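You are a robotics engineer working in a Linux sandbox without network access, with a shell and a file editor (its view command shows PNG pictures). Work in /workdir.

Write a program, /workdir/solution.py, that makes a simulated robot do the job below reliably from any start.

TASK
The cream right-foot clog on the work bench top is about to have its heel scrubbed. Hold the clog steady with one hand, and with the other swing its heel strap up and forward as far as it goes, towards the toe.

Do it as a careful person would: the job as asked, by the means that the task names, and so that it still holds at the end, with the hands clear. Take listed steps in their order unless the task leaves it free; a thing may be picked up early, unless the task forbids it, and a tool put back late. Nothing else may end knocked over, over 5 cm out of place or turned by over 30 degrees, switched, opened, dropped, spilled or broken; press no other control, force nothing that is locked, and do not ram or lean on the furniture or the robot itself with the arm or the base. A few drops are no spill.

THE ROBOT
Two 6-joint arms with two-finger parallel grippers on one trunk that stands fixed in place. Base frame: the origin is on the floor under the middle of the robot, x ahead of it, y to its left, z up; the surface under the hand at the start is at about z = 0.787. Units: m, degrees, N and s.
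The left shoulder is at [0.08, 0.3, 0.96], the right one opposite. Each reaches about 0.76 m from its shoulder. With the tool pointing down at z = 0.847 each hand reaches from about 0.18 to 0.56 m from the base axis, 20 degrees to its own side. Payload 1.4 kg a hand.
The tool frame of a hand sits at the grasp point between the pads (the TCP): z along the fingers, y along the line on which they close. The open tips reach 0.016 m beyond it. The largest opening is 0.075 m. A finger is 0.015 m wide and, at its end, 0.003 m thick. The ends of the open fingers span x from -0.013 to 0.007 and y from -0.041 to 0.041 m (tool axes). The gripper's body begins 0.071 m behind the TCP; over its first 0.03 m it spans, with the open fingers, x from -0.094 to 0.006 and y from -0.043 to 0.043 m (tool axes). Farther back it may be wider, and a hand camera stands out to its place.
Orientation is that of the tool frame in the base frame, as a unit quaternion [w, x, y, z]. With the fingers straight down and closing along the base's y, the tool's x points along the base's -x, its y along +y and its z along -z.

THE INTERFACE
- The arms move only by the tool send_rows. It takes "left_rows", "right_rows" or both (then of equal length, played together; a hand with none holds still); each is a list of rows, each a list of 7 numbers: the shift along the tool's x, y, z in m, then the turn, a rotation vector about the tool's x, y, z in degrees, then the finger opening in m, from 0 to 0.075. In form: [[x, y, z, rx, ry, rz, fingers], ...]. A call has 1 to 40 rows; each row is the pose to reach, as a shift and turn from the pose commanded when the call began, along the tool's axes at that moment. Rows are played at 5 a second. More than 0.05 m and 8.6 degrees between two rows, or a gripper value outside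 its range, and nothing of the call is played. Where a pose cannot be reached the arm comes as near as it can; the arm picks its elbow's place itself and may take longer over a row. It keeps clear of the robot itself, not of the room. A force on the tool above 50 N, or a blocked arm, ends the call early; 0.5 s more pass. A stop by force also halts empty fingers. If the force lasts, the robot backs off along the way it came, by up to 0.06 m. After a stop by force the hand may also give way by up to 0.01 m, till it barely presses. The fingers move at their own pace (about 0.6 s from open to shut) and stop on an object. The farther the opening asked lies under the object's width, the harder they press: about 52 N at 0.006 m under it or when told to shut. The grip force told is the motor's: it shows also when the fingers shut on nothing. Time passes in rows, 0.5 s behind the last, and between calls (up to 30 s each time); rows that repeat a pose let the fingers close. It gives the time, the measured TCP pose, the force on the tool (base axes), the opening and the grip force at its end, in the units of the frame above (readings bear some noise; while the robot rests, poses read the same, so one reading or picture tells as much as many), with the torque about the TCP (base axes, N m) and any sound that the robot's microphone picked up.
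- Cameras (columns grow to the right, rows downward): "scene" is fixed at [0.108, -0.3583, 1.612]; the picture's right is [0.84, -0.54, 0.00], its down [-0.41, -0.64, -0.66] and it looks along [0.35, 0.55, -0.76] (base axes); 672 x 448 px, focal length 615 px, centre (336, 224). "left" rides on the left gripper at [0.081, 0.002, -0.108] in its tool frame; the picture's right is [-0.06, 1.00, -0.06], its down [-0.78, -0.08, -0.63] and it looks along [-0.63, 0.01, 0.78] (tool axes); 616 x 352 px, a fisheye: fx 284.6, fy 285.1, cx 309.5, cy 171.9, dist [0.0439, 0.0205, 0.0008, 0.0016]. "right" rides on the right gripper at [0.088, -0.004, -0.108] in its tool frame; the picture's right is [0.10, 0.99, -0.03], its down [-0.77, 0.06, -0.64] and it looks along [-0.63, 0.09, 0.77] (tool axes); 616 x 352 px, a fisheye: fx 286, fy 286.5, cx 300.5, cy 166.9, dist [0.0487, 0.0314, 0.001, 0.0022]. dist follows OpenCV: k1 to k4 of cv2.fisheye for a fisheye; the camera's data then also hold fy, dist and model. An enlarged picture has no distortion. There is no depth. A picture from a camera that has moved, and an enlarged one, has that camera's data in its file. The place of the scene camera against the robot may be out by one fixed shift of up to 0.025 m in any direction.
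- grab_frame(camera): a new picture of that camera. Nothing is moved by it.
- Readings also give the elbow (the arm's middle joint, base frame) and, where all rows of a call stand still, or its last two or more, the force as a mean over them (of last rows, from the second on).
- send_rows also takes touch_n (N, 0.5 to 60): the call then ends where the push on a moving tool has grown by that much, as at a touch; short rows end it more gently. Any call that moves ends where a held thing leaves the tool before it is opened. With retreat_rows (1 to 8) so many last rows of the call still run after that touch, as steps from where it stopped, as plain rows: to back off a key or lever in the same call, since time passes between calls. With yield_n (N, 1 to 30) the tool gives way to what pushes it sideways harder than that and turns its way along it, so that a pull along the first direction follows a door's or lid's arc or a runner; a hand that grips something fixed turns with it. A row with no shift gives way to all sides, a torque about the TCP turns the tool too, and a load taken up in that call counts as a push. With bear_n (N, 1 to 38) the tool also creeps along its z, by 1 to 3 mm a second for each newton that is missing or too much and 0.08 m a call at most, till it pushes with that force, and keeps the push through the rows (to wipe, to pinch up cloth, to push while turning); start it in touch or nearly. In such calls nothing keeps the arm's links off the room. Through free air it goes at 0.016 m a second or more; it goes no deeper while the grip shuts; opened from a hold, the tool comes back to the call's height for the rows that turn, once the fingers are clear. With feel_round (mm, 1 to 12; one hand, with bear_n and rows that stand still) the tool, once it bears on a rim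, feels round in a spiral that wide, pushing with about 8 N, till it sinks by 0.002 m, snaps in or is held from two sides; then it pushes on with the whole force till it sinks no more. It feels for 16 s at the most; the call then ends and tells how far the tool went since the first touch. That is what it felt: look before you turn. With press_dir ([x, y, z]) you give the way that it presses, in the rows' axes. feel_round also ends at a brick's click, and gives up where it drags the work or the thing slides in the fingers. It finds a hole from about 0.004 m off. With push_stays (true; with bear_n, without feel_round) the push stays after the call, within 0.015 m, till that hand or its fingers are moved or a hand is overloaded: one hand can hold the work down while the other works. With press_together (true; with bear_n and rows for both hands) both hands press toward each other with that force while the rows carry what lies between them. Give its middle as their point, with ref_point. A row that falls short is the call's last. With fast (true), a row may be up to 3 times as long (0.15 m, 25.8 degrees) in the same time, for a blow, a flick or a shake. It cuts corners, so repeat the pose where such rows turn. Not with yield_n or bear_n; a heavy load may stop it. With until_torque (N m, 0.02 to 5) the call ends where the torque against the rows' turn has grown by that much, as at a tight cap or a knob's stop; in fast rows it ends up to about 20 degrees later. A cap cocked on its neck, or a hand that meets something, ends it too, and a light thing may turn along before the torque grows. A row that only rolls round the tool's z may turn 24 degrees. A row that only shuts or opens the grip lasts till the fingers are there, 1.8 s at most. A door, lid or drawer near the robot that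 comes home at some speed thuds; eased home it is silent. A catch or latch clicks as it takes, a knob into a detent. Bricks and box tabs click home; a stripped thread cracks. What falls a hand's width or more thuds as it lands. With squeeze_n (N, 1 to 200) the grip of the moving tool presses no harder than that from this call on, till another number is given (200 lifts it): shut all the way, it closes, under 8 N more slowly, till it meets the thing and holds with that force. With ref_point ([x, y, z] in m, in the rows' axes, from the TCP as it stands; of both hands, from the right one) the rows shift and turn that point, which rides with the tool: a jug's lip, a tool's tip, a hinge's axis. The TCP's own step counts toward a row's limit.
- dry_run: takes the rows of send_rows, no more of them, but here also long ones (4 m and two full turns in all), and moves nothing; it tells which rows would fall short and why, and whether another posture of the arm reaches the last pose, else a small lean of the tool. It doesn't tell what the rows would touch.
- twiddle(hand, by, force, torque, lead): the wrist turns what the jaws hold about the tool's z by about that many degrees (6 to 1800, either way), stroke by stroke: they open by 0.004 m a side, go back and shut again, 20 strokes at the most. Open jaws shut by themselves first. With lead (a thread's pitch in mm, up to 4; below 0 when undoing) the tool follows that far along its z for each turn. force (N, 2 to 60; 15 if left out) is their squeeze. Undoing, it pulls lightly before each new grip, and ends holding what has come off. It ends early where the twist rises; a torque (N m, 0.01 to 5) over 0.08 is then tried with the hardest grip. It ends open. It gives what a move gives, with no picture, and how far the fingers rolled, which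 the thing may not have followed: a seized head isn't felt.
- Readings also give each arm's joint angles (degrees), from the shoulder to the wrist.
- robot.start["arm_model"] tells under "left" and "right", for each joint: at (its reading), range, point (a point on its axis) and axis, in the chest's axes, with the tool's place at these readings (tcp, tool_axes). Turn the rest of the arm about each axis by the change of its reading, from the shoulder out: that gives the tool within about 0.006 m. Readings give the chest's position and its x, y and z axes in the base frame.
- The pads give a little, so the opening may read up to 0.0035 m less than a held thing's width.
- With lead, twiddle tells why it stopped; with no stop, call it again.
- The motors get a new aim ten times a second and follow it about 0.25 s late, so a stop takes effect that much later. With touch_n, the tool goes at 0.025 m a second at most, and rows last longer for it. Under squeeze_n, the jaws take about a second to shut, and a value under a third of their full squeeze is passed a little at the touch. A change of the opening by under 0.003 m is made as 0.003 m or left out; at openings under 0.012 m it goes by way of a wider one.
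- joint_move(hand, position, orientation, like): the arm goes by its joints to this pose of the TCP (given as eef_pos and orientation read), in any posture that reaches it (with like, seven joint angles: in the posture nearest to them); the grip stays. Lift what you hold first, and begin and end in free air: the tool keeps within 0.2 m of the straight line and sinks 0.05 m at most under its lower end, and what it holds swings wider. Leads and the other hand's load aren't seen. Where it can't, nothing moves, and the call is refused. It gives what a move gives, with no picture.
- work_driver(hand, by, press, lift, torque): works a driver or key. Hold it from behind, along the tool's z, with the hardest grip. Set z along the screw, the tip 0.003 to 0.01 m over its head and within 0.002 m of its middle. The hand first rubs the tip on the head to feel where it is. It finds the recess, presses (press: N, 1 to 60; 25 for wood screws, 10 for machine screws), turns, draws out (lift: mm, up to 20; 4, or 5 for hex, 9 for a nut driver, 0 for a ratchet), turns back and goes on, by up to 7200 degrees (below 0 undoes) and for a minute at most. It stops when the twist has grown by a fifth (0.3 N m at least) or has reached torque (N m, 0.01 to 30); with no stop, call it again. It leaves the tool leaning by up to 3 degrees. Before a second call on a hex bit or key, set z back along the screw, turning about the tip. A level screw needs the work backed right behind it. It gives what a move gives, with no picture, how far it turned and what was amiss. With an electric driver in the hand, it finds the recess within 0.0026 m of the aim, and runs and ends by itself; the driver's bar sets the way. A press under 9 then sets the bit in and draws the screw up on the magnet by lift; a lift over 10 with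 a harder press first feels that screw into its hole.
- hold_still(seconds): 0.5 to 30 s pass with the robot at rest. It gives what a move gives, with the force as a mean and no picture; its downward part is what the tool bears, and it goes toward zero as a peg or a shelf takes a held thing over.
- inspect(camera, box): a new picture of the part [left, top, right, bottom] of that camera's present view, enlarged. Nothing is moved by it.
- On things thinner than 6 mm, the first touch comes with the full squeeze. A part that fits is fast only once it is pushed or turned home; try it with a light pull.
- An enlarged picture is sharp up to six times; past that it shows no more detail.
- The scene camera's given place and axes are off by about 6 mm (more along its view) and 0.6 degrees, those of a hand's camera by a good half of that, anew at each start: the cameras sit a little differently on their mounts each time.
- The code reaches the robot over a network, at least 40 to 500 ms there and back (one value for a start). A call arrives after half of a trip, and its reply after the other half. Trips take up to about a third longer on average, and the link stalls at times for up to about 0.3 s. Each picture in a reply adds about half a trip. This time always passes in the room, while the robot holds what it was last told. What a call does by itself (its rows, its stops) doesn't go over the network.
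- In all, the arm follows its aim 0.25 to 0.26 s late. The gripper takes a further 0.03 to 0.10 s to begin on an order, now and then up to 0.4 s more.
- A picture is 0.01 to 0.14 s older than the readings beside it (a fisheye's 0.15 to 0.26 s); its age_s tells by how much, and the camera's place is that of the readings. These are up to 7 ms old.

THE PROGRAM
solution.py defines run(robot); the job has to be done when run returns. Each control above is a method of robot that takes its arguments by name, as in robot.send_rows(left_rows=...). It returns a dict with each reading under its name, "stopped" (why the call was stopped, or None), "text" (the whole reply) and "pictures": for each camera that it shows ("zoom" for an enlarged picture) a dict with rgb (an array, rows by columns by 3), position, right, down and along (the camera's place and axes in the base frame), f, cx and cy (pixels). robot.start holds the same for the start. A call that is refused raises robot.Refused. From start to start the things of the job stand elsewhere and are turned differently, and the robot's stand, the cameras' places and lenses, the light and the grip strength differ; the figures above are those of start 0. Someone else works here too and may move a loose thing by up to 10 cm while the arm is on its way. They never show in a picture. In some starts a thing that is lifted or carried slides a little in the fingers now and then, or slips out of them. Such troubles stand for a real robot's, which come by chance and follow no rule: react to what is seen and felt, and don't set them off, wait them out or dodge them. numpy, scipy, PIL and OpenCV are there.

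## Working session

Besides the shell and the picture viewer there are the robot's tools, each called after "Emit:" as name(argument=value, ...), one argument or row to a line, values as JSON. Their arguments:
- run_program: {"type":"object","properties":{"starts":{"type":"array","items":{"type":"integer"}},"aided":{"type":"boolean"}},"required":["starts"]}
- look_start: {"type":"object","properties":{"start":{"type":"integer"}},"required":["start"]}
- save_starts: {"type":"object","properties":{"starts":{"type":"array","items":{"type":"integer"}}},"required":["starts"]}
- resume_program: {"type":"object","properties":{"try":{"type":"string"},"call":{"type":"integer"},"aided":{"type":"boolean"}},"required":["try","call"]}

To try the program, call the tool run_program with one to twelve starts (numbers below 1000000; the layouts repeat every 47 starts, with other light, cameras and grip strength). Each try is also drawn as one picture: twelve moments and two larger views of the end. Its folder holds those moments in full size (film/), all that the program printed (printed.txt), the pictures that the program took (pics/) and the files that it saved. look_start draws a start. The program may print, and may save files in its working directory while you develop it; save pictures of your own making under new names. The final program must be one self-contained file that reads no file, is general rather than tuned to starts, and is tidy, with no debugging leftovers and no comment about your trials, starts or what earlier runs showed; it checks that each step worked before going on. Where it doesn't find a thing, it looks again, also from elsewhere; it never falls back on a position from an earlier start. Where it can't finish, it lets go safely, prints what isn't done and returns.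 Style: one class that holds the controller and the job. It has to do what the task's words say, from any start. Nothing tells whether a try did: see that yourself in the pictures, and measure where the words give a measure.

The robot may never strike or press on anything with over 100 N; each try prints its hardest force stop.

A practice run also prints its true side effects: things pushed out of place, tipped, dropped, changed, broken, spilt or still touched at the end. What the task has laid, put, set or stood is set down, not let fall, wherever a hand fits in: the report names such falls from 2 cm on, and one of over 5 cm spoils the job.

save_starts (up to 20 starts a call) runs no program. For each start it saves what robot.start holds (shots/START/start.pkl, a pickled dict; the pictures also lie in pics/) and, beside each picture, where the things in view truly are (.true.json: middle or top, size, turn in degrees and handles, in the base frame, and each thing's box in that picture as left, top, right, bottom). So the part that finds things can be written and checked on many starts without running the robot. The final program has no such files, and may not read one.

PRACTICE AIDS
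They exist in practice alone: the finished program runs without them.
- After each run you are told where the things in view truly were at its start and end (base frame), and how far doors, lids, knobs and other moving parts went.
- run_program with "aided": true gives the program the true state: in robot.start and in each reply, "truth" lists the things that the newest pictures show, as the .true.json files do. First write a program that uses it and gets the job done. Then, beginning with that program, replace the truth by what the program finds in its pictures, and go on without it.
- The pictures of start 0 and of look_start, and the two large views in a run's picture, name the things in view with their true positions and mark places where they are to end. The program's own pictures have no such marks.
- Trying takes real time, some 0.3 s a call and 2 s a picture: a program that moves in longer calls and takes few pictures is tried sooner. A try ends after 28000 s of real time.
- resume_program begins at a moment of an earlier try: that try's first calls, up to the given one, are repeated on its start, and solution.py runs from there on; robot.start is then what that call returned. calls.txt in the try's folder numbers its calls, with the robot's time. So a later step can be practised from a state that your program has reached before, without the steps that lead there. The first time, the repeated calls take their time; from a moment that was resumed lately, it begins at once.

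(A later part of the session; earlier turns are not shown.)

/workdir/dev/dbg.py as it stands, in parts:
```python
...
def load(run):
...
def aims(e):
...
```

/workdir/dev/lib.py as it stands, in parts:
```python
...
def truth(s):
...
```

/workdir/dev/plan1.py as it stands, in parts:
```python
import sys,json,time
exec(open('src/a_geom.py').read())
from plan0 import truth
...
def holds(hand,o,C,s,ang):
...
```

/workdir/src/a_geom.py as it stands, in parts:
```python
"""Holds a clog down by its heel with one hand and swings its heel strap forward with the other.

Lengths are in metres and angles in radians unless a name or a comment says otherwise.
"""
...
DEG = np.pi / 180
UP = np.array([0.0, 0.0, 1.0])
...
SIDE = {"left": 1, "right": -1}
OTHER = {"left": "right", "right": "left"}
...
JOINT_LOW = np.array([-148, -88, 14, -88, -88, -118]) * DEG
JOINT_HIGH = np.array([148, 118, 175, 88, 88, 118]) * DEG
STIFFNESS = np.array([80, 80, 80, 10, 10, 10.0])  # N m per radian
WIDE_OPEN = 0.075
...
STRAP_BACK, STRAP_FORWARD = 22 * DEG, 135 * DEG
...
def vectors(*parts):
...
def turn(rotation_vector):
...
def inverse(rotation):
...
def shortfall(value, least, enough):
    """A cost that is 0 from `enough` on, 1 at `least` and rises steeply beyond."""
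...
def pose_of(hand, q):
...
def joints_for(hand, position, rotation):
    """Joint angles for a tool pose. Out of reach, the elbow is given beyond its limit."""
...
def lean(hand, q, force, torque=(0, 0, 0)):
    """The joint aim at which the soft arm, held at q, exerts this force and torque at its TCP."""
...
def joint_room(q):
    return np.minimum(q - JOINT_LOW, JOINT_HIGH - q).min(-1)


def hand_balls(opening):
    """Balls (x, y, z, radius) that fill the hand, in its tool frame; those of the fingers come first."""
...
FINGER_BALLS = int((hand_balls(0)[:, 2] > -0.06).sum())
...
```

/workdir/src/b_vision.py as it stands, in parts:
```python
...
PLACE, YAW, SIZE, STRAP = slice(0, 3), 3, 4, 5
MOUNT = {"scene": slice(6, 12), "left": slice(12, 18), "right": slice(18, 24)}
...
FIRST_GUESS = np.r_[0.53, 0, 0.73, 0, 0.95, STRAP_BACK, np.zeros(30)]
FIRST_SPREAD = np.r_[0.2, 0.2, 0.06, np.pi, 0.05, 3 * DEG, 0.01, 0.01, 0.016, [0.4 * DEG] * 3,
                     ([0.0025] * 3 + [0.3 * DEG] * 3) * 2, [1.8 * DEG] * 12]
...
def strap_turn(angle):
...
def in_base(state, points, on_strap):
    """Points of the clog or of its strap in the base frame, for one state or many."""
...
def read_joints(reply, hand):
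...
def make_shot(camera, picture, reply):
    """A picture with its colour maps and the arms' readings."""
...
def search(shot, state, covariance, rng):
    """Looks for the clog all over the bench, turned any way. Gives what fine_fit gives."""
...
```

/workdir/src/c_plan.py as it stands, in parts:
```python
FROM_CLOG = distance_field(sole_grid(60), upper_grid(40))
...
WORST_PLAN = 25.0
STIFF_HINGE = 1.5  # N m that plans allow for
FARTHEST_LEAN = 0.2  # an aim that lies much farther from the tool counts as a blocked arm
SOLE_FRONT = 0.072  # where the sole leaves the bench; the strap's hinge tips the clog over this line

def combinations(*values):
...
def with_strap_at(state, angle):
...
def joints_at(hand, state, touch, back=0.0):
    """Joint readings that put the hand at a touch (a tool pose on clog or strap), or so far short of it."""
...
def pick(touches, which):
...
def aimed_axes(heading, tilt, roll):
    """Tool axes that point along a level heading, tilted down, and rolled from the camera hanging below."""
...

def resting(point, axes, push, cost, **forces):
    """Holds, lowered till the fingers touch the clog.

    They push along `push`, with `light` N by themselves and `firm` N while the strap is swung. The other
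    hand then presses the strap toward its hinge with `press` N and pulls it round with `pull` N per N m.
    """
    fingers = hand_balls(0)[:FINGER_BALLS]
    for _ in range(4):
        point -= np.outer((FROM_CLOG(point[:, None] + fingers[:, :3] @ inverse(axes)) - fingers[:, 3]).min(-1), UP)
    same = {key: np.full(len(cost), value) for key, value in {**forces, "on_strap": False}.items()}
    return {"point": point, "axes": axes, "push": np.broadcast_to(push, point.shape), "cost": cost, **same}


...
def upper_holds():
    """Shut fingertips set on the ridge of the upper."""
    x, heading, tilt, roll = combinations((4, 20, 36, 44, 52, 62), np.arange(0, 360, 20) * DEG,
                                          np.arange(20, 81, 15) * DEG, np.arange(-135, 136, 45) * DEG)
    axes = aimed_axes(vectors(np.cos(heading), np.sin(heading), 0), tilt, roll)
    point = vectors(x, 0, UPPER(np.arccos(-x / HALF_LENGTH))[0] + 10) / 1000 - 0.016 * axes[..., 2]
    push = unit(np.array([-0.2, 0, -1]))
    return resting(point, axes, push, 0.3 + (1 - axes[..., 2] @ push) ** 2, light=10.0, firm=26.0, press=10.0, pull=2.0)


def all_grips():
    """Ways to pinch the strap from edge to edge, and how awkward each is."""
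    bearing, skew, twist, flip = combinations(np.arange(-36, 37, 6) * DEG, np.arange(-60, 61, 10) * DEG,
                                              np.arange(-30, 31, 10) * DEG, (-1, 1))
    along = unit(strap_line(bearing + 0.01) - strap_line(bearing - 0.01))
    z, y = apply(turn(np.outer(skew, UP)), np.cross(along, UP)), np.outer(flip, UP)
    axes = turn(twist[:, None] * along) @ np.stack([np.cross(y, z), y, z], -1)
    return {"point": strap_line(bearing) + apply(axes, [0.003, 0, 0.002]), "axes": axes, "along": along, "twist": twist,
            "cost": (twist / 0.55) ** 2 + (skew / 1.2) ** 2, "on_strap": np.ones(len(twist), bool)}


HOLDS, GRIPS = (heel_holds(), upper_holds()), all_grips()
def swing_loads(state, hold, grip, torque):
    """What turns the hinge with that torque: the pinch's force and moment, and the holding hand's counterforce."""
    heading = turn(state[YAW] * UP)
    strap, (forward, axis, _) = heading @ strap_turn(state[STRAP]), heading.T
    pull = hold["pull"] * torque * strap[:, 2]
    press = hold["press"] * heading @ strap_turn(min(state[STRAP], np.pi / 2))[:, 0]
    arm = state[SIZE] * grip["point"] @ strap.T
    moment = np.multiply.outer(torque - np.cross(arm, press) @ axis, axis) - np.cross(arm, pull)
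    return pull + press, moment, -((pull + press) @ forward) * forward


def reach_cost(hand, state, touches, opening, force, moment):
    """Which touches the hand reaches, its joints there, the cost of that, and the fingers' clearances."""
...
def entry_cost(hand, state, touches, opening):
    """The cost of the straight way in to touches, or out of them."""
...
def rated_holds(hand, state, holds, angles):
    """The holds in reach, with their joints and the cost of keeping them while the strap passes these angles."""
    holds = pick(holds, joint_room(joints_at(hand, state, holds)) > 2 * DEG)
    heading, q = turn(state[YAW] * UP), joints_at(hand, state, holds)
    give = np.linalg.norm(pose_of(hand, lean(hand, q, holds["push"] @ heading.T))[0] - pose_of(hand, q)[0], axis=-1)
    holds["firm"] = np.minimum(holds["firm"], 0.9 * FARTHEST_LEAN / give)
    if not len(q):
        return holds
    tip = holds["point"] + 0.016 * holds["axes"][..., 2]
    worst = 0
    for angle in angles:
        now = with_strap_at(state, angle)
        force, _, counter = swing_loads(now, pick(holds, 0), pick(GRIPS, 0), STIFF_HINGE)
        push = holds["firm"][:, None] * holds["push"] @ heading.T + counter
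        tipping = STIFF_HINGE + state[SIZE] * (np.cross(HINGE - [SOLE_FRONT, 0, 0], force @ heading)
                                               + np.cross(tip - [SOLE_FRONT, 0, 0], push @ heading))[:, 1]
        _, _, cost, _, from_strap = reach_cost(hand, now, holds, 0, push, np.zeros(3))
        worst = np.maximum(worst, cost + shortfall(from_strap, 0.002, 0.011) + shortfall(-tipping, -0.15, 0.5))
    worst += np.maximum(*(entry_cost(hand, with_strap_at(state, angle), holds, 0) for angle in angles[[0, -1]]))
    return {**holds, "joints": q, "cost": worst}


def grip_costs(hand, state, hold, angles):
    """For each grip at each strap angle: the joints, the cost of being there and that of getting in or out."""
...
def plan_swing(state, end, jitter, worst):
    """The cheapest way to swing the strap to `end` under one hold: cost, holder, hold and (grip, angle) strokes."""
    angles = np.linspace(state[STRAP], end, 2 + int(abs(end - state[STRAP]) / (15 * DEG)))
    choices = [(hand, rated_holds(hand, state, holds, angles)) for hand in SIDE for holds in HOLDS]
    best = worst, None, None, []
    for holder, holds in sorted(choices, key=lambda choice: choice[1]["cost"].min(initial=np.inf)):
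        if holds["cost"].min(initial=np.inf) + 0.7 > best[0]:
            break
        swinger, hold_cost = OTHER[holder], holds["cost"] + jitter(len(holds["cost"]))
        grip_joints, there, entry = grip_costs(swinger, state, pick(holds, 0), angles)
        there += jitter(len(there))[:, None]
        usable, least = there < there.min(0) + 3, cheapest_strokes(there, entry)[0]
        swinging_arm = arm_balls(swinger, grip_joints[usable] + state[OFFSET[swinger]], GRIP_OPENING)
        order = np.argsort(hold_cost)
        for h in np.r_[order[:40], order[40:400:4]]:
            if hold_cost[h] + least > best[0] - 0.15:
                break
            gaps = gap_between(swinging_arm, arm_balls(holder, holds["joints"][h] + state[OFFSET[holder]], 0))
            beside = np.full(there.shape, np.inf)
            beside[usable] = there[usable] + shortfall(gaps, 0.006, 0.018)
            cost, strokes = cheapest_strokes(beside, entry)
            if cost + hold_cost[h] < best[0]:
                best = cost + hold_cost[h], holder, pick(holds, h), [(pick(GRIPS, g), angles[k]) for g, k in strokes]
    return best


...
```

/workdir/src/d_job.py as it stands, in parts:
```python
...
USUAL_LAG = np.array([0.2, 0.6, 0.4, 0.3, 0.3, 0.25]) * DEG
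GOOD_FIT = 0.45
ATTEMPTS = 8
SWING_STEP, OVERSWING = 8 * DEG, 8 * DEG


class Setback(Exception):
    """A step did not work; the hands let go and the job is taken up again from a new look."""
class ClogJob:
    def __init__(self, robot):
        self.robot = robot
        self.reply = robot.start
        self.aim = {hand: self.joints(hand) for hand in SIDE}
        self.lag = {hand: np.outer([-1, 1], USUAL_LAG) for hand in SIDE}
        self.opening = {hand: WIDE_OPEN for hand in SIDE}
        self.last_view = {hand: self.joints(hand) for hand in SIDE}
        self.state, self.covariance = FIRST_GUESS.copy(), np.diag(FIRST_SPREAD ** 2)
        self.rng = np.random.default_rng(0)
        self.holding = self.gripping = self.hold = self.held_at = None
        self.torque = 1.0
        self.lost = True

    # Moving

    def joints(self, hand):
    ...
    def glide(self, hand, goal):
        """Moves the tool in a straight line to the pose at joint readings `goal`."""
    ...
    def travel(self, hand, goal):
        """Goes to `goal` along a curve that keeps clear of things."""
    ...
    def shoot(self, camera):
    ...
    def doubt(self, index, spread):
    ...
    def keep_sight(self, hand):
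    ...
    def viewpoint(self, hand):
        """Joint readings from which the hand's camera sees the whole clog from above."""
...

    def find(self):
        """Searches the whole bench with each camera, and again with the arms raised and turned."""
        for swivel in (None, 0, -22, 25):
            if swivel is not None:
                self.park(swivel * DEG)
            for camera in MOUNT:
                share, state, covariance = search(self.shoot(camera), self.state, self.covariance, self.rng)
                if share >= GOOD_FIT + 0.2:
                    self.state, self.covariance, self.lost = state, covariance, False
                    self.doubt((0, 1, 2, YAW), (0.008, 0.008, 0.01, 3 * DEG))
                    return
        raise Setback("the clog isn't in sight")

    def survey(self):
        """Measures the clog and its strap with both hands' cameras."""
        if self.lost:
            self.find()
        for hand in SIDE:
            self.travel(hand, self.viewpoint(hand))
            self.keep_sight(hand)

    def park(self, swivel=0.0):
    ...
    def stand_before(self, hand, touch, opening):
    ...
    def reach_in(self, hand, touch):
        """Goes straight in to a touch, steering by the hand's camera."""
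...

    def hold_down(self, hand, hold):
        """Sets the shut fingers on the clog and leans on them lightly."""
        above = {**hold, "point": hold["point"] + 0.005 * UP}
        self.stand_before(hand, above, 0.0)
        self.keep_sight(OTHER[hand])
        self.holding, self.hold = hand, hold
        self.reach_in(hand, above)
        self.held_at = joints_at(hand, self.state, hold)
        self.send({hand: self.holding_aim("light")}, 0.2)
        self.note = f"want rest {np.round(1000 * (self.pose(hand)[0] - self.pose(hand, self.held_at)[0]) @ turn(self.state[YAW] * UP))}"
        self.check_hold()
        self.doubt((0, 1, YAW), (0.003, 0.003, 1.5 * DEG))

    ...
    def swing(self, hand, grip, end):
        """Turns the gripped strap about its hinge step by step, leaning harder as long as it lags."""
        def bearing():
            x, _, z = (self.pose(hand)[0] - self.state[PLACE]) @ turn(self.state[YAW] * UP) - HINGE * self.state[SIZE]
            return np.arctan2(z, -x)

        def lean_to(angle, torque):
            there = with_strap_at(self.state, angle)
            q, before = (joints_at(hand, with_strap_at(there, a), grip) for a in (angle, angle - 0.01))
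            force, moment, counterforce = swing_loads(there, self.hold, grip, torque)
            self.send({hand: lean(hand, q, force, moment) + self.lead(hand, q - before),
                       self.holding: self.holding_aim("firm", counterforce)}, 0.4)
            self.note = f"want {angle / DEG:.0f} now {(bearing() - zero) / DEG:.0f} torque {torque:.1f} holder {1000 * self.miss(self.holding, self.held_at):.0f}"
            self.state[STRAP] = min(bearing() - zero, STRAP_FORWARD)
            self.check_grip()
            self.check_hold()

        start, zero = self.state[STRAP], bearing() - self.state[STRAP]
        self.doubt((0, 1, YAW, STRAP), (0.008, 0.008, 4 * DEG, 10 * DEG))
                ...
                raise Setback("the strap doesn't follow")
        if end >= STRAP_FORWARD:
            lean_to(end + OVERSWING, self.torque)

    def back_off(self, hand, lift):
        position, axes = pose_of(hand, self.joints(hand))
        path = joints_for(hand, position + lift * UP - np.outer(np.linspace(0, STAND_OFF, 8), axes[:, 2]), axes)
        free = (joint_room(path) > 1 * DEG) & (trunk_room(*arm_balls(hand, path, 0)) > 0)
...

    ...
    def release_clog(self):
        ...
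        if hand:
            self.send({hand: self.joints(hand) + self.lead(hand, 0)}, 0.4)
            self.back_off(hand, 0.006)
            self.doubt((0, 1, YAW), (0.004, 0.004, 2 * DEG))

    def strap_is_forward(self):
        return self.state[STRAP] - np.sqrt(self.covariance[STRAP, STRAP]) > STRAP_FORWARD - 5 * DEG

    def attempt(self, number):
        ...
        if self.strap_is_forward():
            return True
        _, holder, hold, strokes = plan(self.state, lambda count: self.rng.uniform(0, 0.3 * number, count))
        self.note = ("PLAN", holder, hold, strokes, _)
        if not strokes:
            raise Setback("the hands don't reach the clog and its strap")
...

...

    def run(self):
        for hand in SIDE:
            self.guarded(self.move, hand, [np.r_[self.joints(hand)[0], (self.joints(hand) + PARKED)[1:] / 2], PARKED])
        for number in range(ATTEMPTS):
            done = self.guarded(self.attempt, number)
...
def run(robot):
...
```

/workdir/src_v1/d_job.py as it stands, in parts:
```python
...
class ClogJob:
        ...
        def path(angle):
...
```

```bash
cd /workdir && cat dev/lib.py dev/t_plan.py dev/dbg.py dev/sw.py dev/looks.py dev/nudge.py; ls runs | awk -F_ '{print $1}' | uniq -c | tail -12
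```

```text
import sys,json,time,pickle,glob
for f in sorted(glob.glob('/workdir/src/*.py')): exec(compile(open(f).read(),f,'exec'))
from mont import mont
def truth(s):
    th={}
    for c in ['scene','left','right']:
        for t in json.load(open(f'/workdir/shots/{s}/pics/000_{c}.true.json'))['things']: th.setdefault(t['name'],t)
    c=th['clog']; return np.array([*c['centre'][:2],c['foot_top_z'][0]]),c['yaw']*DEG,c['size'][0]/.263
def draw(shot,state,size=300,text='',crop=True):
    P,S,N=outline(shot,state); uv=to_pixels(shot,state,in_base(state,P,S)) if len(P) else np.array([[0,0],[600,400.]])
    lo,hi=(uv.min(0)-20,uv.max(0)+20) if crop else (np.zeros(2),np.array(shot['light'].shape[::-1])); k=size/(hi-lo).max()
    g=(255*(shot['rgb']/255)**0.75).astype(np.uint8)
    im=cv2.warpAffine(g,np.array([[k,0,-k*lo[0]],[0,k,-k*lo[1]]]),(size,size if crop else int(hi[1]*k)),flags=cv2.INTER_CUBIC)
    for p in uv: cv2.circle(im,tuple(np.round((p-lo)*k*16).astype(int).tolist()),16,(255,0,0),-1,cv2.LINE_AA,4)
    cv2.putText(im,text,(3,14),0,.45,(0,255,255),1)
    return im
from lib import *
from multiprocessing import Pool
def desc(h,st):
    if h is None: return 'NONE'
    tip=h['point']+.016*h['axes'][:,2]; z=h['axes'][:,2]
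    out='H(%d,%d a%d t%d)'%(tip[0]*1e3,tip[1]*1e3,np.arctan2(z[1],z[0])/DEG,round(-np.arcsin(z[2])/DEG))
    for g,e in st:
        gz=g['axes'][:,2]
        out+=' %d:(y%d p%d w%d)'%(round(e/DEG),g['point'][1]*1e3,np.arctan2(gz[1],gz[0])/DEG,round(np.arccos(min(1,abs(g['axes'][2,1])))/DEG))
    return out
def one(n):
    o,yaw,s=truth(n%47)
    if n>46:
        g=np.random.default_rng(n); a=g.uniform(0,6.3); o=o+g.uniform(.03,.1)*np.array([np.cos(a),np.sin(a),0]); yaw+=g.uniform(-25,25)*DEG
    st=np.r_[o,yaw,s,STRAP_BACK,np.zeros(30)]; t=time.time()
    c,h,H,S=plan(st,np.zeros)
    return c,'%d %s %d %s %.1f %s %.0fs'%(n,o.round(2),round(yaw/DEG),h[0],c,desc(H,S),time.time()-t)
if __name__=='__main__':
    R=Pool(2).map(one,[int(a) for a in sys.argv[1:]] or range(141))
    for c,r in R:
        if c>4.2 or len(R)<50: print(r)
from lib import *
np.set_printoptions(precision=3,suppress=True,linewidth=150)
def load(run):
    start,L=pickle.load(open('/workdir/runs/%s/log.pkl'%run.replace('_','_start'),'rb'))
    return start,L,[None]+[e for e in L if e['kind']=='call'],[e['text'] for e in L if e['kind']=='note' and e['text'][0]=='PLAN']
def jobat(run,n):
    start,L,C,P=load(run)
    class R: pass
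    R.start=[c for c in C[1:n+1] if c['name']=='send_rows'][-1]['reply']
    j=ClogJob(R); j.state=C[n+1]['state'].copy(); j.covariance=C[n+1]['cov'].copy(); j.opening={h:R.start[h+'_finger_gap'] for h in SIDE}; j.aim=C[n+1]['aim']
    return j
def aims(e):
    out={}
    for h in SIDE:
        if h+'_rows' in e['args']:
            rows=np.array(e['args'][h+'_rows']); o,F=pose_of(h,e['aim'][h]); out[h]=joints_for(h,o+rows[:,:3]@F.T,F@turn(rows[:,3:6]*DEG))
    return out
from dbg import *
run=sys.argv[1]; a,b=int(sys.argv[2]),int(sys.argv[3])
s,L,C,P=load(run); n=0; T={}
for e in L:
    if e['kind']=='call':
        n+=1; r=e['reply']; T.update({x['name']:x for x in r.get('truth',[])})
        if a<=n<=b and e['name']=='send_rows':
            c,st=T['clog'],T['right heel strap']; H=turn(c['yaw']*DEG*UP); out='\n%d %s s%.0f t%d (%d %d %d)'%(n,e['stack'][-1],st['now'],c['tilt'],c['centre'][0]*1e3,c['centre'][1]*1e3,c['yaw'])
            for h in aims(e):
                F=-np.array(r[h+'_wrist_force']); M=-np.array(r[h+'_moment']); tcp=pose_of(h,read_joints(r,h)+e['state'][OFFSET[h]])[0]
                out+=' %s F%s M%s g%.0f'%(h[0],(F@H).round().astype(int),((M+np.cross(tcp-st['pivot'],F))@H).round(1),r[h+'_finger_gap']*1e3)
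            print(' '.join(out.split(' ')).replace('  ',' '),end='')
    elif e['kind']=='note' and a<=n<=b and e['text'][0]!='PLAN': print(' |',e['text'].replace('want ','')[:50],end='')
    elif e['kind']=='look' and a<=n<=b: print(' |look %.2f s%.0f'%(e['share'],e['state'][STRAP]/DEG),end='')
print()
# python3 dev/looks.py run:call,call ...  -> pics/m.png
from lib import *
ims=[]
for a in sys.argv[1:]:
    run,calls=a.split(':'); calls=[int(c) for c in calls.split(',')]
    start,L=pickle.load(open('runs/%s/log.pkl'%run.replace('_','_start'),'rb')); reply=start; n=0
    for e in L:
        if e['kind']=='call':
            n+=1; r=e['reply']
            if e['name'] in('grab_frame','inspect'):
                c=e['args']['camera']
                if n in calls: shot=make_shot(c,r['pictures'].get(c) or r['pictures']['zoom'],reply)
            elif e['name']!='dry_run': reply=r
        elif e['kind']=='look' and n in calls: ims.append(draw(shot,e['fit'],400,'%s %d %s %.2f'%(run,n,e['camera'],e['share']),False)[:230])
mont(ims,'pics/m.png',3)
from dbg import *
for run in sys.argv[1:]:
    s,L,C,P=load(run); T=[]
    for e in [dict(reply=s,stack=[])]+C[1:]:
        t={x['name']:x for x in e['reply'].get('truth',[])}
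        if 'clog' in t: T.append([*t['clog']['centre'][:2],t['clog']['yaw'],'travel' in e['stack']]); size=t['clog']['size']
    T=np.array(T); T[:,2]=np.degrees(np.unwrap(np.radians(T[:,2]))); d=np.diff(T,axis=0); k=np.argmax(np.linalg.norm(d[:,:2],axis=1)*T[1:,3])
    print(run,'nudge',d[k,:3],'total',(T[-1]-T[0])[:3],'mine',(T[-1]-T[0]-d[k])[:3],size[0])
      1 015
      3 016
      2 017
     12 018
      4 019
     12 020
      1 021
      1 022
      1 023
      1 024
      1 025
      1 026
```

```bash
cd /workdir && cat dev/e12.py | head -80; ls -d runs/02[1-6]*; cat runs/020_start15/printed.txt; ls runs/020_start15
```

```text
def run(robot):
    j=ClogJob(robot); j.aim={k:np.array(v) for k,v in {'left': [0.389094516104701, 0.7820159007844527, 2.0668216565353656, 0.3634978336621149, -1.2298826574485842, 0.017440343544041483], 'right': [0.8819274769759171, 1.200494179145242, 0.8163880167303448, 0.9791669498410399, 0.34055395088171203, -1.4440299123031144]}.items()}; j.opening={'left':0.0,'right':0.0}; j.state=np.array([0.40311014791209077, 0.17769435243212683, 0.7194749868717109, -0.7872647473091127, 0.8987061014885752, 0.39098104525034677, 0.0001221083194850389, -0.007889496984752652, -0.0030353589845797326, 0.001856683577657901, 0.0007054864911233389, -0.0016335241219029772, -0.0008979497043428003, -0.0018553262098813215, 0.0015748662863618618, 0.0011986069478129482, -0.00109149513618602, -0.0002906218483985012, 0.0008467753673297959, -0.0007607649400807659, -0.000978893155154427, 0.0011289778629396926, 0.0008137413075485089, -0.001236245266322202, 0.00904240936224844, 0.016767889438517314, 0.021310224940827578, 0.062474491658599446, 0.01600788239302136, -0.002229001697570491, 0.02811170036820619, 0.0007488051533688973, 0.01138293976591351, 0.014403802422523567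, -0.015798643990758546, -0.04336351959978861])
    j.holding='right'; j.release_clog()
    p,R=j.pose('left'); c=j.state[PLACE]; k=np.linspace(0,1,5)[1:,None]; T=turn(k*13.5*DEG*UP)
    j.move('left',joints_for('left',c+apply(T,p-c)+k*np.array([0,0,0]),T@R)-j.state[OFFSET['left']],.25)
    j.set_fingers('left',.042); j.guarded(j.back_off,'left',0)
runs/021_start15
runs/022_start15
runs/023_start15
runs/024_start15
runs/025_start15
runs/026_start15
Setback: the clog isn't seen where it was
The heel strap is right forward.
calls.txt
film
film.png
log.pkl
pics
printed.txt
solution.py
```

```bash
cd /workdir && python3 dev/sum.py runs/020_start11 && cd dev && cat > /tmp/q.py <<'E'
import sys; sys.path.insert(0,'/workdir/dev')
from dbg import *
s,L,C,P=load('020_11')
n=0
for e in L:
    if e['kind']=='call':
        n+=1
        if e['name']=='send_rows' and 'reach_in' in e['stack'] and n<45:
            for h,a in aims(e).items():
                q=read_joints(e['reply'],h)
                print(n,h,(a[-1]/DEG).round(1),((a[-1]-q)/DEG).round(1),e['reply'][h+'_wrist_force'])
    elif e['kind']=='note' and n<45 and e['text'][0]!='PLAN': print(e['text'])
E
python3 /tmp/q.py
```

```text
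11: r 3.9 H(35,0 a180 t20) 93:(y-40 p83 w20) 135:(y-34 p70 w10) <28 left hand doesn't get to its place> r 4.4 H(20,0 a160 t65) 80:(y-35 p90 w10) [s82 tilt0 mv5 yw0 tq0.7 F12 g20-20] r 2.3 H(52,0 a180 t50) 108:(y-41 p63 w0) 135:(y-34 p80 w10) [s109 tilt0 mv1 yw0 tq0.3 F8 g19-19] [s135 tilt1 mv1 yw1 tq0.4 F13 g20-20] | fit0.65 T0.6 est133 true135 n134 261s
11 right [ 56.4  61.3 105.  -43.8 -44.3 -69.9] [-0.2  0.5 -0.5  1.   0.4 -0.3] [-2.8, -2.7, 3.6]
13 right [ 54.3  63.7 101.4 -43.5 -42.2 -71.1] [-0.1  0.9 -0.6  0.5  0.2 -0.3] [-2.3, -2.4, 2.5]
15 right [ 52.4  67.1  95.9 -42.4 -40.8 -72.3] [-0.1  0.9 -0.5  0.4  0.1 -0.2] [-3.6, -2.0, 2.3]
want miss 1
want rest [ 1.  1. -4.]
20 left [ -0.9  89.5  28.3  38.  -66.7  -1.7] [-0.2 -0.5 -0.4 -0.   0.3 -0.1] [-3.9, -0.1, 0.5]
22 left [ -2.7  93.8  24.3  32.8 -65.6  -5.4] [-0.2 -0.3  2.2 -1.6  0.5 -0.2] [-4.2, 1.4, 2.5]
24 left [ -4.7  98.9  15.2  35.1 -64.6  -9. ] [-0.1  1.6 -1.9  0.9  0.3 -0.5] [-2.6, 1.8, 2.1]
26 left [ -4.8 100.8  14.   37.9 -65.8  -7.1] [-0.1  2.8 -4.8  3.  -0.4  0.4] [-2.8, 1.5, 2.2]
27 left [ -4.5 101.8  14.   39.2 -64.9  -8. ] [ 0.1  3.6 -5.8  4.1  1.   0.4] [-6.1, 1.5, 5.3]
28 left [ -4.8 102.   14.   39.5 -64.4  -7.1] [ 0.   2.5 -2.7  1.6  0.9  0.3] [-3.1, 1.0, 3.7]
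want miss 30
SETBACK the left hand doesn't get to its place
42 right [ 40.   64.6  47.5  53.3 -19.2  93.1] [-0.2  0.2  0.7 -1.3  0.4 -0.5] [0.6, 1.1, 0.8]
44 right [ 39.2  67.2  46.2  52.3 -19.1  92.2] [-0.1  0.9 -0.2 -0.3  0.2 -0.2] [-1.0, -0.8, 1.3]
```

```bash
cd /workdir && cp -r src src_v2
python3 - <<'E'
import re
def sub(path, old, new, count=1):
    s=open(path).read(); assert s.count(old)>=1,(path,old); open(path,'w').write(s.replace(old,new) if count==0 else s.replace(old,new,count))
g='src/a_geom.py'; p='src/c_plan.py'; j='src/d_job.py'
sub(g,'''"""Holds a clog down by its heel with one hand and swings its heel strap forward with the other.

Lengths''','''"""Holds a clog down with one hand and swings its heel strap forward with the other.

A model of the clog is fitted to the cameras' pictures; the same fit tells how far the soft arms are
from their readings. One hand leans on the heel's rim or on the upper, whichever is in better reach,
and the other pinches the strap from edge to edge and turns it about its hinge up to its stop.

Lengths''')
sub(g,'''STIFFNESS = np''','''NEARLY_STRETCHED = np.array([0, 0, 12, 0, 0, 0]) * DEG  # the elbow's last degrees add no reach
STIFFNESS = np''')
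sub(g,'np.minimum(q - JOINT_LOW, JOINT_HIGH - q)','np.minimum(q - JOINT_LOW - NEARLY_STRETCHED, JOINT_HIGH - q)')

sub(p,'STIFF_HINGE = 1.5 ','STIFF_HINGE = 2.1 ')
sub(p,'FARTHEST_LEAN = 0.2 ','FARTHEST_LEAN = 0.22 ')
sub(p,'''def resting(point, axes, push, cost, **forces):
    """Holds, lowered till the fingers touch the clog.

    They push along `push`, with `light` N by themselves and `firm` N while the strap is swung. The other
    hand then presses the strap toward its hinge with `press` N and pulls it round with `pull` N per N m.
    """
    fingers = hand_balls(0)[:FINGER_BALLS]
    for _ in range(4):
        point -= np.outer((FROM_CLOG(point[:, None] + fingers[:, :3] @ inverse(axes)) - fingers[:, 3]).min(-1), UP)
    same = {key: np.full(len(cost), value) for key, value in {**forces, "on_strap": False}.items()}
    return {"point": point, "axes": axes, "push": np.broadcast_to(push, point.shape), "cost": cost, **same}
''','''def touching(point, axes, way, cost):
    """Touches of the shut fingers, which are moved along `way` till they meet the clog."""
    fingers = hand_balls(0)[:FINGER_BALLS]
    for _ in range(4):
        point += np.outer((FROM_CLOG(point[:, None] + fingers[:, :3] @ inverse(axes)) - fingers[:, 3]).min(-1), way)
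    return {"point": point, "axes": axes, "way": np.broadcast_to(way, point.shape), "cost": cost,
            "on_strap": np.zeros(len(cost), bool)}


def resting(point, axes, push, cost, **forces):
    """Holds, lowered till the fingers touch the clog.

    They push along `push`, with `light` N by themselves and `firm` N while the strap is swung. The other hand
    then presses the strap toward its hinge with the share `press` of that and pulls it round with `pull` N per N m.
    """
    return {**touching(point, axes, -UP, cost), "push": np.broadcast_to(push, point.shape),
            **{key: np.full(len(cost), value) for key, value in forces.items()}}
''')
sub(p,'firm=26.0, press=10.0','firm=27.0, press=0.33')
sub(p,'''def all_grips():''','''def side_touches(x, side):
    """Shut fingertips against one side of the sole, x mm from its middle."""
    heading, tilt, roll = combinations(range(0, 360, 20), range(20, 81, 15), range(-135, 181, 45)) * DEG
    axes = aimed_axes(vectors(np.cos(heading), np.sin(heading), 0), tilt, roll)
    point = np.array([x, 65 * side, 22]) / 1000 - 0.016 * axes[..., 2]
    inward = np.array([0, -side, 0])
    return touching(point, axes, inward, shortfall(axes[..., 2] @ inward, 0.15, 0.5))


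def all_grips():''')
sub(p,'''    pull = hold["pull"] * torque * strap[:, 2]
    press = hold["press"] * heading @ strap_turn(min(state[STRAP], np.pi / 2))[:, 0]
''','''    pull = np.multiply.outer(hold["pull"] * torque, strap[:, 2])
    press = np.multiply.outer(hold["press"] * hold["firm"], heading @ strap_turn(min(state[STRAP], np.pi / 2))[:, 0])
''')
sub(p,'''    return pull + press, moment, -((pull + press) @ forward) * forward
''','''    counter = np.minimum((pull + press) @ forward, SURE_FRICTION * hold["firm"] + hold["firm"] * hold["push"][..., 0])
    return pull + press, moment, -np.multiply.outer(counter, forward)
''')
sub(p,'SOLE_FRONT = 0.072','SURE_FRICTION = 0.5\nSOLE_FRONT = 0.072')
sub(p,'''    give = np.linalg.norm(pose_of(hand, lean(hand, q, holds["push"] @ heading.T))[0] - pose_of(hand, q)[0], axis=-1)
    holds["firm"] = np.minimum(holds["firm"], 0.9 * FARTHEST_LEAN / give)
    if not len(q):
        return holds
''','''    if not len(q):
        return holds
    for angle in angles:
        counter = swing_loads(with_strap_at(state, angle), holds, pick(GRIPS, 0), STIFF_HINGE)[2]
        aim = lean(hand, q, holds["firm"][:, None] * holds["push"] @ heading.T + counter)
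        give = np.linalg.norm(pose_of(hand, aim)[0] - pose_of(hand, q)[0], axis=-1)
        holds["firm"] = holds["firm"] * np.minimum(1, FARTHEST_LEAN / give)
''')
sub(p,'swing_loads(now, pick(holds, 0), pick(GRIPS, 0), STIFF_HINGE)','swing_loads(now, holds, pick(GRIPS, 0), STIFF_HINGE)')
sub(p,'grip_costs(swinger, state, pick(holds, 0), angles)','grip_costs(swinger, state, pick(holds, hold_cost.argmin()), angles)')
open(p,'a').write('''

def plan_turn(state, change, place):
    """How to turn the clog by a push on its toe or heel and leave it near `place`: hand, touch and state after it."""
    best = WORST_PLAN, None, None, None
    for x, pivot in ((95, -0.055), (-105, 0.035)):
        touches = side_touches(x, -np.sign(x * change))
        after = np.r_[state[:YAW], state[YAW] + change, state[YAW + 1:]]
        after[PLACE] += (in_base(state, np.array([[pivot, 0, 0]]), False) - in_base(after, np.array([[pivot, 0, 0]]), False))[0]
        for hand in SIDE:
            cost = np.full(len(touches["cost"]), np.linalg.norm(after[PLACE] - place) / 0.005)
            for now in (state, after):
                which, _, reach, _, from_strap = reach_cost(hand, now, touches, 0, np.zeros(3), np.zeros(3))
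                there = np.full(len(cost), np.inf)
                there[which] = reach + shortfall(from_strap, 0.004, 0.015) + entry_cost(hand, now, pick(touches, which), 0)
                cost += there / 2
            if cost.min() < best[0]:
                best = cost.min(), hand, pick(touches, cost.argmin()), after
    return best
''')
E
export OMP_NUM_THREADS=1 OPENBLAS_NUM_THREADS=1; time python3 dev/t_plan.py $(seq 0 46)
```

```text
0 [0.5  0.03 0.79] -4 l 2.9 H(-115,-2 a-50 t26) 93:(y-41 p73 w10) 135:(y-35 p90 w10) 2s
1 [ 0.76 -0.12  0.73] -71 l 11.7 H(-113,0 a35 t18) 64:(y-43 p82 w30) 135:(y-29 p64 w10) 2s
2 [0.5  0.02 0.82] 151 l 2.8 H(3,0 a-160 t65) 80:(y38 p-77 w0) 3s
3 [ 0.46 -0.2   0.63] 100 l 4.2 H(4,0 a-160 t50) 80:(y36 p-44 w0) 6s
4 [ 0.41 -0.18  0.7 ] -27 r 2.2 H(4,0 a100 t80) 80:(y36 p-57 w10) 4s
5 [0.44 0.06 0.73] -68 r 2.6 H(4,0 a80 t80) 80:(y32 p-14 w10) 4s
6 [0.61 0.16 0.76] -43 l 3.0 H(-113,0 a-35 t26) 135:(y-29 p64 w10) 1s
7 [0.62 0.13 0.69] 22 r 3.2 H(-115,2 a50 t18) 78:(y36 p-44 w10) 135:(y27 p-79 w10) 1s
8 [0.66 0.15 0.65] 99 l 3.5 H(4,0 a-140 t50) 80:(y38 p-77 w0) 3s
9 [ 0.5  -0.01  0.77] 0 l 3.1 H(-115,-2 a-50 t26) 93:(y-39 p63 w10) 135:(y-35 p90 w10) 2s
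10 [ 0.44 -0.09  0.71] -166 r 3.3 H(4,0 a-80 t65) 80:(y-40 p83 w0) 3s
11 [0.54 0.05 0.67] -173 r 5.0 H(4,0 a180 t50) 36:(y-40 p93 w10) 80:(y-40 p83 w10) 5s
12 [0.46 0.11 0.76] 138 l 2.5 H(3,0 a-160 t65) 80:(y38 p-67 w0) 5s
13 [0.61 0.15 0.73] 146 l 5.2 H(4,0 a180 t50) 66:(y37 p-87 w10) 80:(y38 p-77 w0) 3s
14 [ 0.36 -0.11  0.8 ] 137 l 3.4 H(3,0 a-160 t65) 80:(y38 p-67 w10) 4s
15 [0.43 0.26 0.73] -15 l 3.4 H(4,0 a-59 t65) 80:(y-40 p83 w10) 3s
16 [ 0.59 -0.05  0.72] 139 l 3.2 H(4,0 a180 t50) 80:(y38 p-77 w0) 2s
17 [ 0.47 -0.1   0.63] -106 r 3.1 H(4,0 a180 t50) 80:(y-39 p29 w10) 6s
18 [ 0.41 -0.14  0.72] -120 r 1.9 H(3,0 a160 t65) 80:(y-42 p53 w0) 5s
19 [ 0.67 -0.14  0.73] -113 r 2.8 H(4,0 a160 t50) 80:(y-40 p83 w0) 2s
20 [0.56 0.08 0.79] 66 r 2.5 H(-111,-4 a20 t18) 135:(y28 p-69 w0) 2s
21 [0.71 0.01 0.66] 30 r 6.7 H(-113,0 a35 t18) 93:(y35 p-64 w0) 135:(y27 p-93 w30) 3s
22 [ 0.55 -0.11  0.69] 110 l 2.8 H(4,0 a-160 t50) 80:(y39 p-57 w0) 3s
23 [ 0.45 -0.11  0.82] 17 r 2.8 H(-115,2 a50 t18) 135:(y29 p-59 w0) 1s
24 [ 0.42 -0.07  0.78] 33 r 3.4 H(-113,0 a35 t26) 135:(y29 p-60 w20) 2s
25 [ 0.46 -0.02  0.67] -47 r 2.8 H(4,0 a59 t65) 80:(y32 p-34 w10) 5s
26 [ 0.49 -0.22  0.71] 9 r 3.2 H(-113,0 a35 t26) 64:(y37 p-87 w10) 135:(y27 p-79 w10) 2s
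27 [ 0.65 -0.06  0.79] -61 l 3.3 H(-112,-3 a-15 t18) 135:(y-36 p79 w0) 5s
28 [ 0.58 -0.16  0.79] 34 r 2.5 H(-113,0 a35 t18) 135:(y28 p-69 w10) 4s
29 [0.56 0.02 0.64] 90 l 2.8 H(4,0 a-160 t50) 80:(y37 p-34 w0) 7s
30 [0.57 0.12 0.8 ] -171 r 4.8 H(4,0 a-140 t50) 80:(y-40 p94 w20) 4s
31 [0.49 0.04 0.72] 60 r 2.8 H(-113,0 a35 t26) 50:(y35 p-54 w10) 135:(y29 p-59 w10) 5s
32 [ 0.51 -0.33  0.76] 24 r 4.1 H(4,0 a-59 t80) 80:(y38 p-77 w0) 4s
33 [ 0.51 -0.14  0.7 ] 0 l 3.1 H(-117,-6 a-65 t26) 93:(y-39 p63 w0) 135:(y-36 p81 w20) 3s
34 [ 0.41 -0.23  0.74] 110 l 3.3 H(4,0 a180 t50) 80:(y39 p-57 w0) 7s
35 [ 0.61 -0.03  0.72] -68 l 3.0 H(-112,-3 a-15 t18) 135:(y-36 p79 w0) 3s
36 [0.6  0.15 0.71] 42 l 3.5 H(4,0 a-59 t65) 55:(y-38 p39 w10) 5s
37 [ 0.48 -0.18  0.64] -81 r 3.4 H(4,0 a180 t50) 80:(y-42 p42 w10) 6s
38 [ 0.55 -0.07  0.66] -150 r 3.6 H(4,0 a180 t50) 80:(y-40 p83 w0) 5s
39 [ 0.55 -0.13  0.7 ] 166 l 5.9 H(4,0 a180 t50) 80:(y34 p-85 w20) 5s
40 [0.56 0.04 0.74] 164 l 4.8 H(4,0 a180 t50) 51:(y37 p-87 w10) 80:(y38 p-77 w0) 4s
41 [0.4  0.07 0.8 ] -57 l 3.1 H(-113,0 a-35 t26) 50:(y-42 p52 w20) 135:(y-31 p44 w10) 1s
42 [ 0.69 -0.01  0.72] 37 r 3.2 H(-113,0 a35 t18) 50:(y35 p-64 w0) 135:(y27 p-79 w10) 2s
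43 [ 0.54 -0.16  0.72] 43 r 2.8 H(4,0 a-19 t80) 80:(y38 p-77 w10) 4s
44 [ 0.39 -0.15  0.71] -75 r 3.3 H(4,0 a59 t65) 80:(y32 p-12 w20) 5s
45 [ 0.56 -0.15  0.68] -109 r 2.3 H(4,0 a180 t50) 80:(y-41 p63 w0) 4s
46 [ 0.43 -0.06  0.8 ] -138 r 2.4 H(3,0 a160 t65) 80:(y-41 p73 w0) 6s
real	1m33.172s
user	2m36.449s
sys	0m1.286s
```

```bash
cd /workdir && cat > dev/ed.py <<'E'
def sub(path, old, new):
    s=open(path).read(); assert s.count(old)==1,(s.count(old),path,old); open(path,'w').write(s.replace(old,new))
g='/workdir/src/a_geom.py'; v='/workdir/src/b_vision.py'; p='/workdir/src/c_plan.py'; j='/workdir/src/d_job.py'
E
cd dev && python3 - <<'E'
from ed import *
sub(j,'''ATTEMPTS = 8
SWING_STEP, OVERSWING = 8 * DEG, 8 * DEG
''','''ATTEMPTS = 12
SWING_STEP, OVERSWING = 8 * DEG, 6 * DEG
SLACK = 3.5 * DEG  # how far the strap stays behind the hand's readings for each N m
ASKEW, LONGEST_TURN = 13 * DEG, 14 * DEG
''')
sub(j,'''        self.torque = 1.0
        self.lost = True
''','''        self.torque = 1.0
        self.lost = True
        self.first_seen = self.before_turning = None
        self.turns = self.swings_to_stop = 0
''')
sub(j,'''    def find(self):
        """Searches the whole bench with each camera, and again with the arms raised and turned."""
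        for swivel in (None, 0, -22, 25):
            if swivel is not None:
                self.park(swivel * DEG)
            for camera in MOUNT:
                share, state, covariance = search(self.shoot(camera), self.state, self.covariance, self.rng)
                if share >= GOOD_FIT + 0.2:
                    self.state, self.covariance, self.lost = state, covariance, False
                    self.doubt((0, 1, 2, YAW), (0.008, 0.008, 0.01, 3 * DEG))
                    return
        raise Setback("the clog isn't in sight")

    def survey(self):
        """Measures the clog and its strap with both hands' cameras."""
        if self.lost:
            self.find()
        for hand in SIDE:
            self.travel(hand, self.viewpoint(hand))
            self.keep_sight(hand)
''','''    def spot(self, shot):
        """Searches one picture for the clog, and tells whether it is there."""
        share, state, covariance = search(shot, self.state, self.covariance, self.rng)
        if share >= SURE_FIT:
            self.state, self.covariance, self.lost = state, covariance, False
            self.doubt((0, 1, 2, YAW), (0.008, 0.008, 0.01, 3 * DEG))
        return share >= SURE_FIT

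    def find(self):
        """Searches the whole bench with each camera, and again with the arms raised and turned."""
        if not self.surveyed:
            self.state, self.covariance = FIRST_GUESS.copy(), np.diag(FIRST_SPREAD ** 2)
        for swivel in (None, 0, -22, 25):
            if swivel is not None:
                self.park(swivel * DEG)
            if any(self.spot(self.shoot(camera)) for camera in MOUNT):
                return
        raise Setback("the clog isn't in sight")

    def survey(self):
        """Measures the clog and its strap with both hands' cameras."""
        if self.lost:
            self.find()
        for hand in SIDE:
            self.travel(hand, self.viewpoint(hand))
            self.keep_sight(hand)
        self.surveyed = True
''')
sub(j,'GOOD_FIT = 0.45','GOOD_FIT, SURE_FIT = 0.4, 0.65')
sub(j,'self.lost = True\n        self.first','self.lost, self.surveyed = True, False\n        self.first')
sub(j,'''    def hold_down(self, hand, hold):
        """Sets the shut fingers on the clog and leans on them lightly."""
        above = {**hold, "point": hold["point"] + 0.005 * UP}
        self.stand_before(hand, above, 0.0)
        self.keep_sight(OTHER[hand])
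        self.holding, self.hold = hand, hold
        self.reach_in(hand, above)
        self.held_at''','''    def come_close(self, hand, touch):
        """Brings the shut fingers to just short of their place on the clog."""
        near = {**touch, "point": touch["point"] - 0.005 * touch["way"]}
        self.stand_before(hand, near, 0.0)
        self.keep_sight(OTHER[hand])
        self.holding, self.hold = hand, touch
        self.reach_in(hand, near)

    def straighten(self):
        """If the clog has been turned since it was first seen, pushes it part of the way back. Tells whether it did."""
        if self.first_seen is None or self.turns >= 4:
            return False
        askew = (self.first_seen[YAW] - self.state[YAW] + np.pi) % (2 * np.pi) - np.pi
        if not ASKEW < abs(askew) < 60 * DEG:
            return False
        if not self.turns:
            self.before_turning = self.state[PLACE].copy()
        change = np.sign(askew) * min(abs(askew) - ASKEW / 3, LONGEST_TURN)
        _, hand, touch, after = plan_turn(self.state, change, self.before_turning)
        if not hand:
            return False
        self.note = f"TURN {askew / DEG:.0f} {change / DEG:.0f} {hand} x{touch['point'][0] * 1000:.0f} c{_:.1f}"
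        self.come_close(hand, touch)
        self.turns += 1
        self.state[:SIZE] = after[:SIZE]
        self.doubt((0, 1, YAW), (0.012, 0.012, 6 * DEG))
        self.glide(hand, joints_at(hand, self.state, touch))
        return True

    def hold_down(self, hand, hold):
        """Sets the shut fingers on the clog and leans on them lightly."""
        self.come_close(hand, hold)
        self.held_at''')
sub(j,'''            self.state[STRAP] = min(bearing() - zero, STRAP_FORWARD)
''','''            self.state[STRAP] = np.clip(bearing() - zero - SLACK * torque, start, STRAP_FORWARD)
''')
sub(j,'''        if end >= STRAP_FORWARD:
            lean_to(end + OVERSWING, self.torque)
''','''        lean_to(end + SLACK * self.torque + OVERSWING * (end >= STRAP_FORWARD), self.torque)
        self.swings_to_stop += end >= STRAP_FORWARD
''')
sub(j,'''    def back_off(self, hand, lift):
        position, axes = pose_of(hand, self.joints(hand))
        path = joints_for(hand, position + lift * UP -''','''    def back_off(self, hand, first_step):
        position, axes = pose_of(hand, self.joints(hand))
        path = joints_for(hand, position + first_step -''')
sub(j,'self.back_off(hand, 0.006)','self.back_off(hand, -0.007 * turn(self.state[YAW] * UP) @ self.hold["way"])')
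sub(j,'''        return self.state[STRAP] - np.sqrt(self.covariance[STRAP, STRAP]) > STRAP_FORWARD - 5 * DEG
''','''        """The strap has been led to its stop and is seen there; a doubtful look calls for a second push."""
        short = STRAP_FORWARD - self.state[STRAP] + np.sqrt(self.covariance[STRAP, STRAP])
        return self.swings_to_stop > 0 and short < (4 if self.swings_to_stop == 1 else 7) * DEG
''')
sub(j,'''            return True
        _, holder''','''            return True
        if self.straighten():
            return False
        _, holder''')
sub(j,'''    def run(self):
        for hand''','''    def run(self):
        if self.spot(make_shot("scene", self.reply["pictures"]["scene"], self.reply)):
            self.first_seen = self.state.copy()
        for hand''')
E
cat > t_turn.py <<'E'
from lib import *
from multiprocessing import Pool
def one(n):
    o,yaw,s=truth(n%47)
    g=np.random.default_rng(n); a=g.uniform(0,6.3); o=o+g.uniform(.05,.1)*np.array([np.cos(a),np.sin(a),0]); d=g.choice([-1,1])*30*DEG
    st=np.r_[o,yaw+d,s,STRAP_BACK,np.zeros(30)]; out='%d %s'%(n,o.round(2)); w=0
    for ch in (14,12):
        c,h,t,a=plan_turn(st,-np.sign(d)*ch*DEG,o); w=max(w,c)
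        if h is None: out+=' NONE'; break
        z=t['axes'][:,2]; st=a; out+=' | %s %.1f x%d a%d t%d'%(h[0],c,t['point'][0]*1e3,np.arctan2(z[1],z[0])/DEG,round(-np.arcsin(z[2])/DEG))
    return w,out+' drift %d'%(np.linalg.norm(st[:3]-o)*1e3)
for c,r in Pool(2).map(one,range(47,141)):
    if c>7 or int(r.split()[0])<53: print(r)
E
export OMP_NUM_THREADS=1 OPENBLAS_NUM_THREADS=1; time python3 t_turn.py
```

```text
47 [ 0.5  -0.06  0.79] | l 1.7 x-110 a-59 t50 | r 0.8 x89 a59 t50 drift 3
48 [ 0.69 -0.06  0.73] | r 1.7 x-110 a59 t50 | r 3.0 x-107 a80 t35 drift 14
49 [0.45 0.09 0.82] | r 1.7 x-110 a-59 t50 | l 0.8 x105 a140 t35 drift 3
50 [ 0.48 -0.29  0.63] | r 2.5 x93 a-80 t50 | r 4.5 x100 a-120 t50 drift 21
51 [ 0.47 -0.21  0.7 ] | l 1.7 x-115 a-40 t35 | r 0.8 x93 a80 t50 drift 3
52 [0.38 0.01 0.73] | l 2.3 x-110 a-40 t65 | r 0.8 x100 a119 t50 drift 3
real	0m15.546s
user	0m28.800s
sys	0m0.274s
```

```bash
cd /workdir/dev && python3 - <<'E'
from ed import *
sub(j,'''        self.surveyed = True
''','''        self.surveyed = True
        if self.first_seen is None or np.linalg.norm(self.first_seen[:2] - self.state[:2]) > 0.16:
            self.first_seen = self.state.copy()
''')
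sub(j,'''        if self.first_seen is None or self.turns >= 4:
            return False
''','')
sub(j,'if not ASKEW < abs(askew) < 60 * DEG:','if self.turns >= 4 or not ASKEW < abs(askew) < 60 * DEG:')
E
cd .. && cat src/*.py dev/wrap.py > solution.py && python3 -c "import solution"
```

```text
(no output)
```

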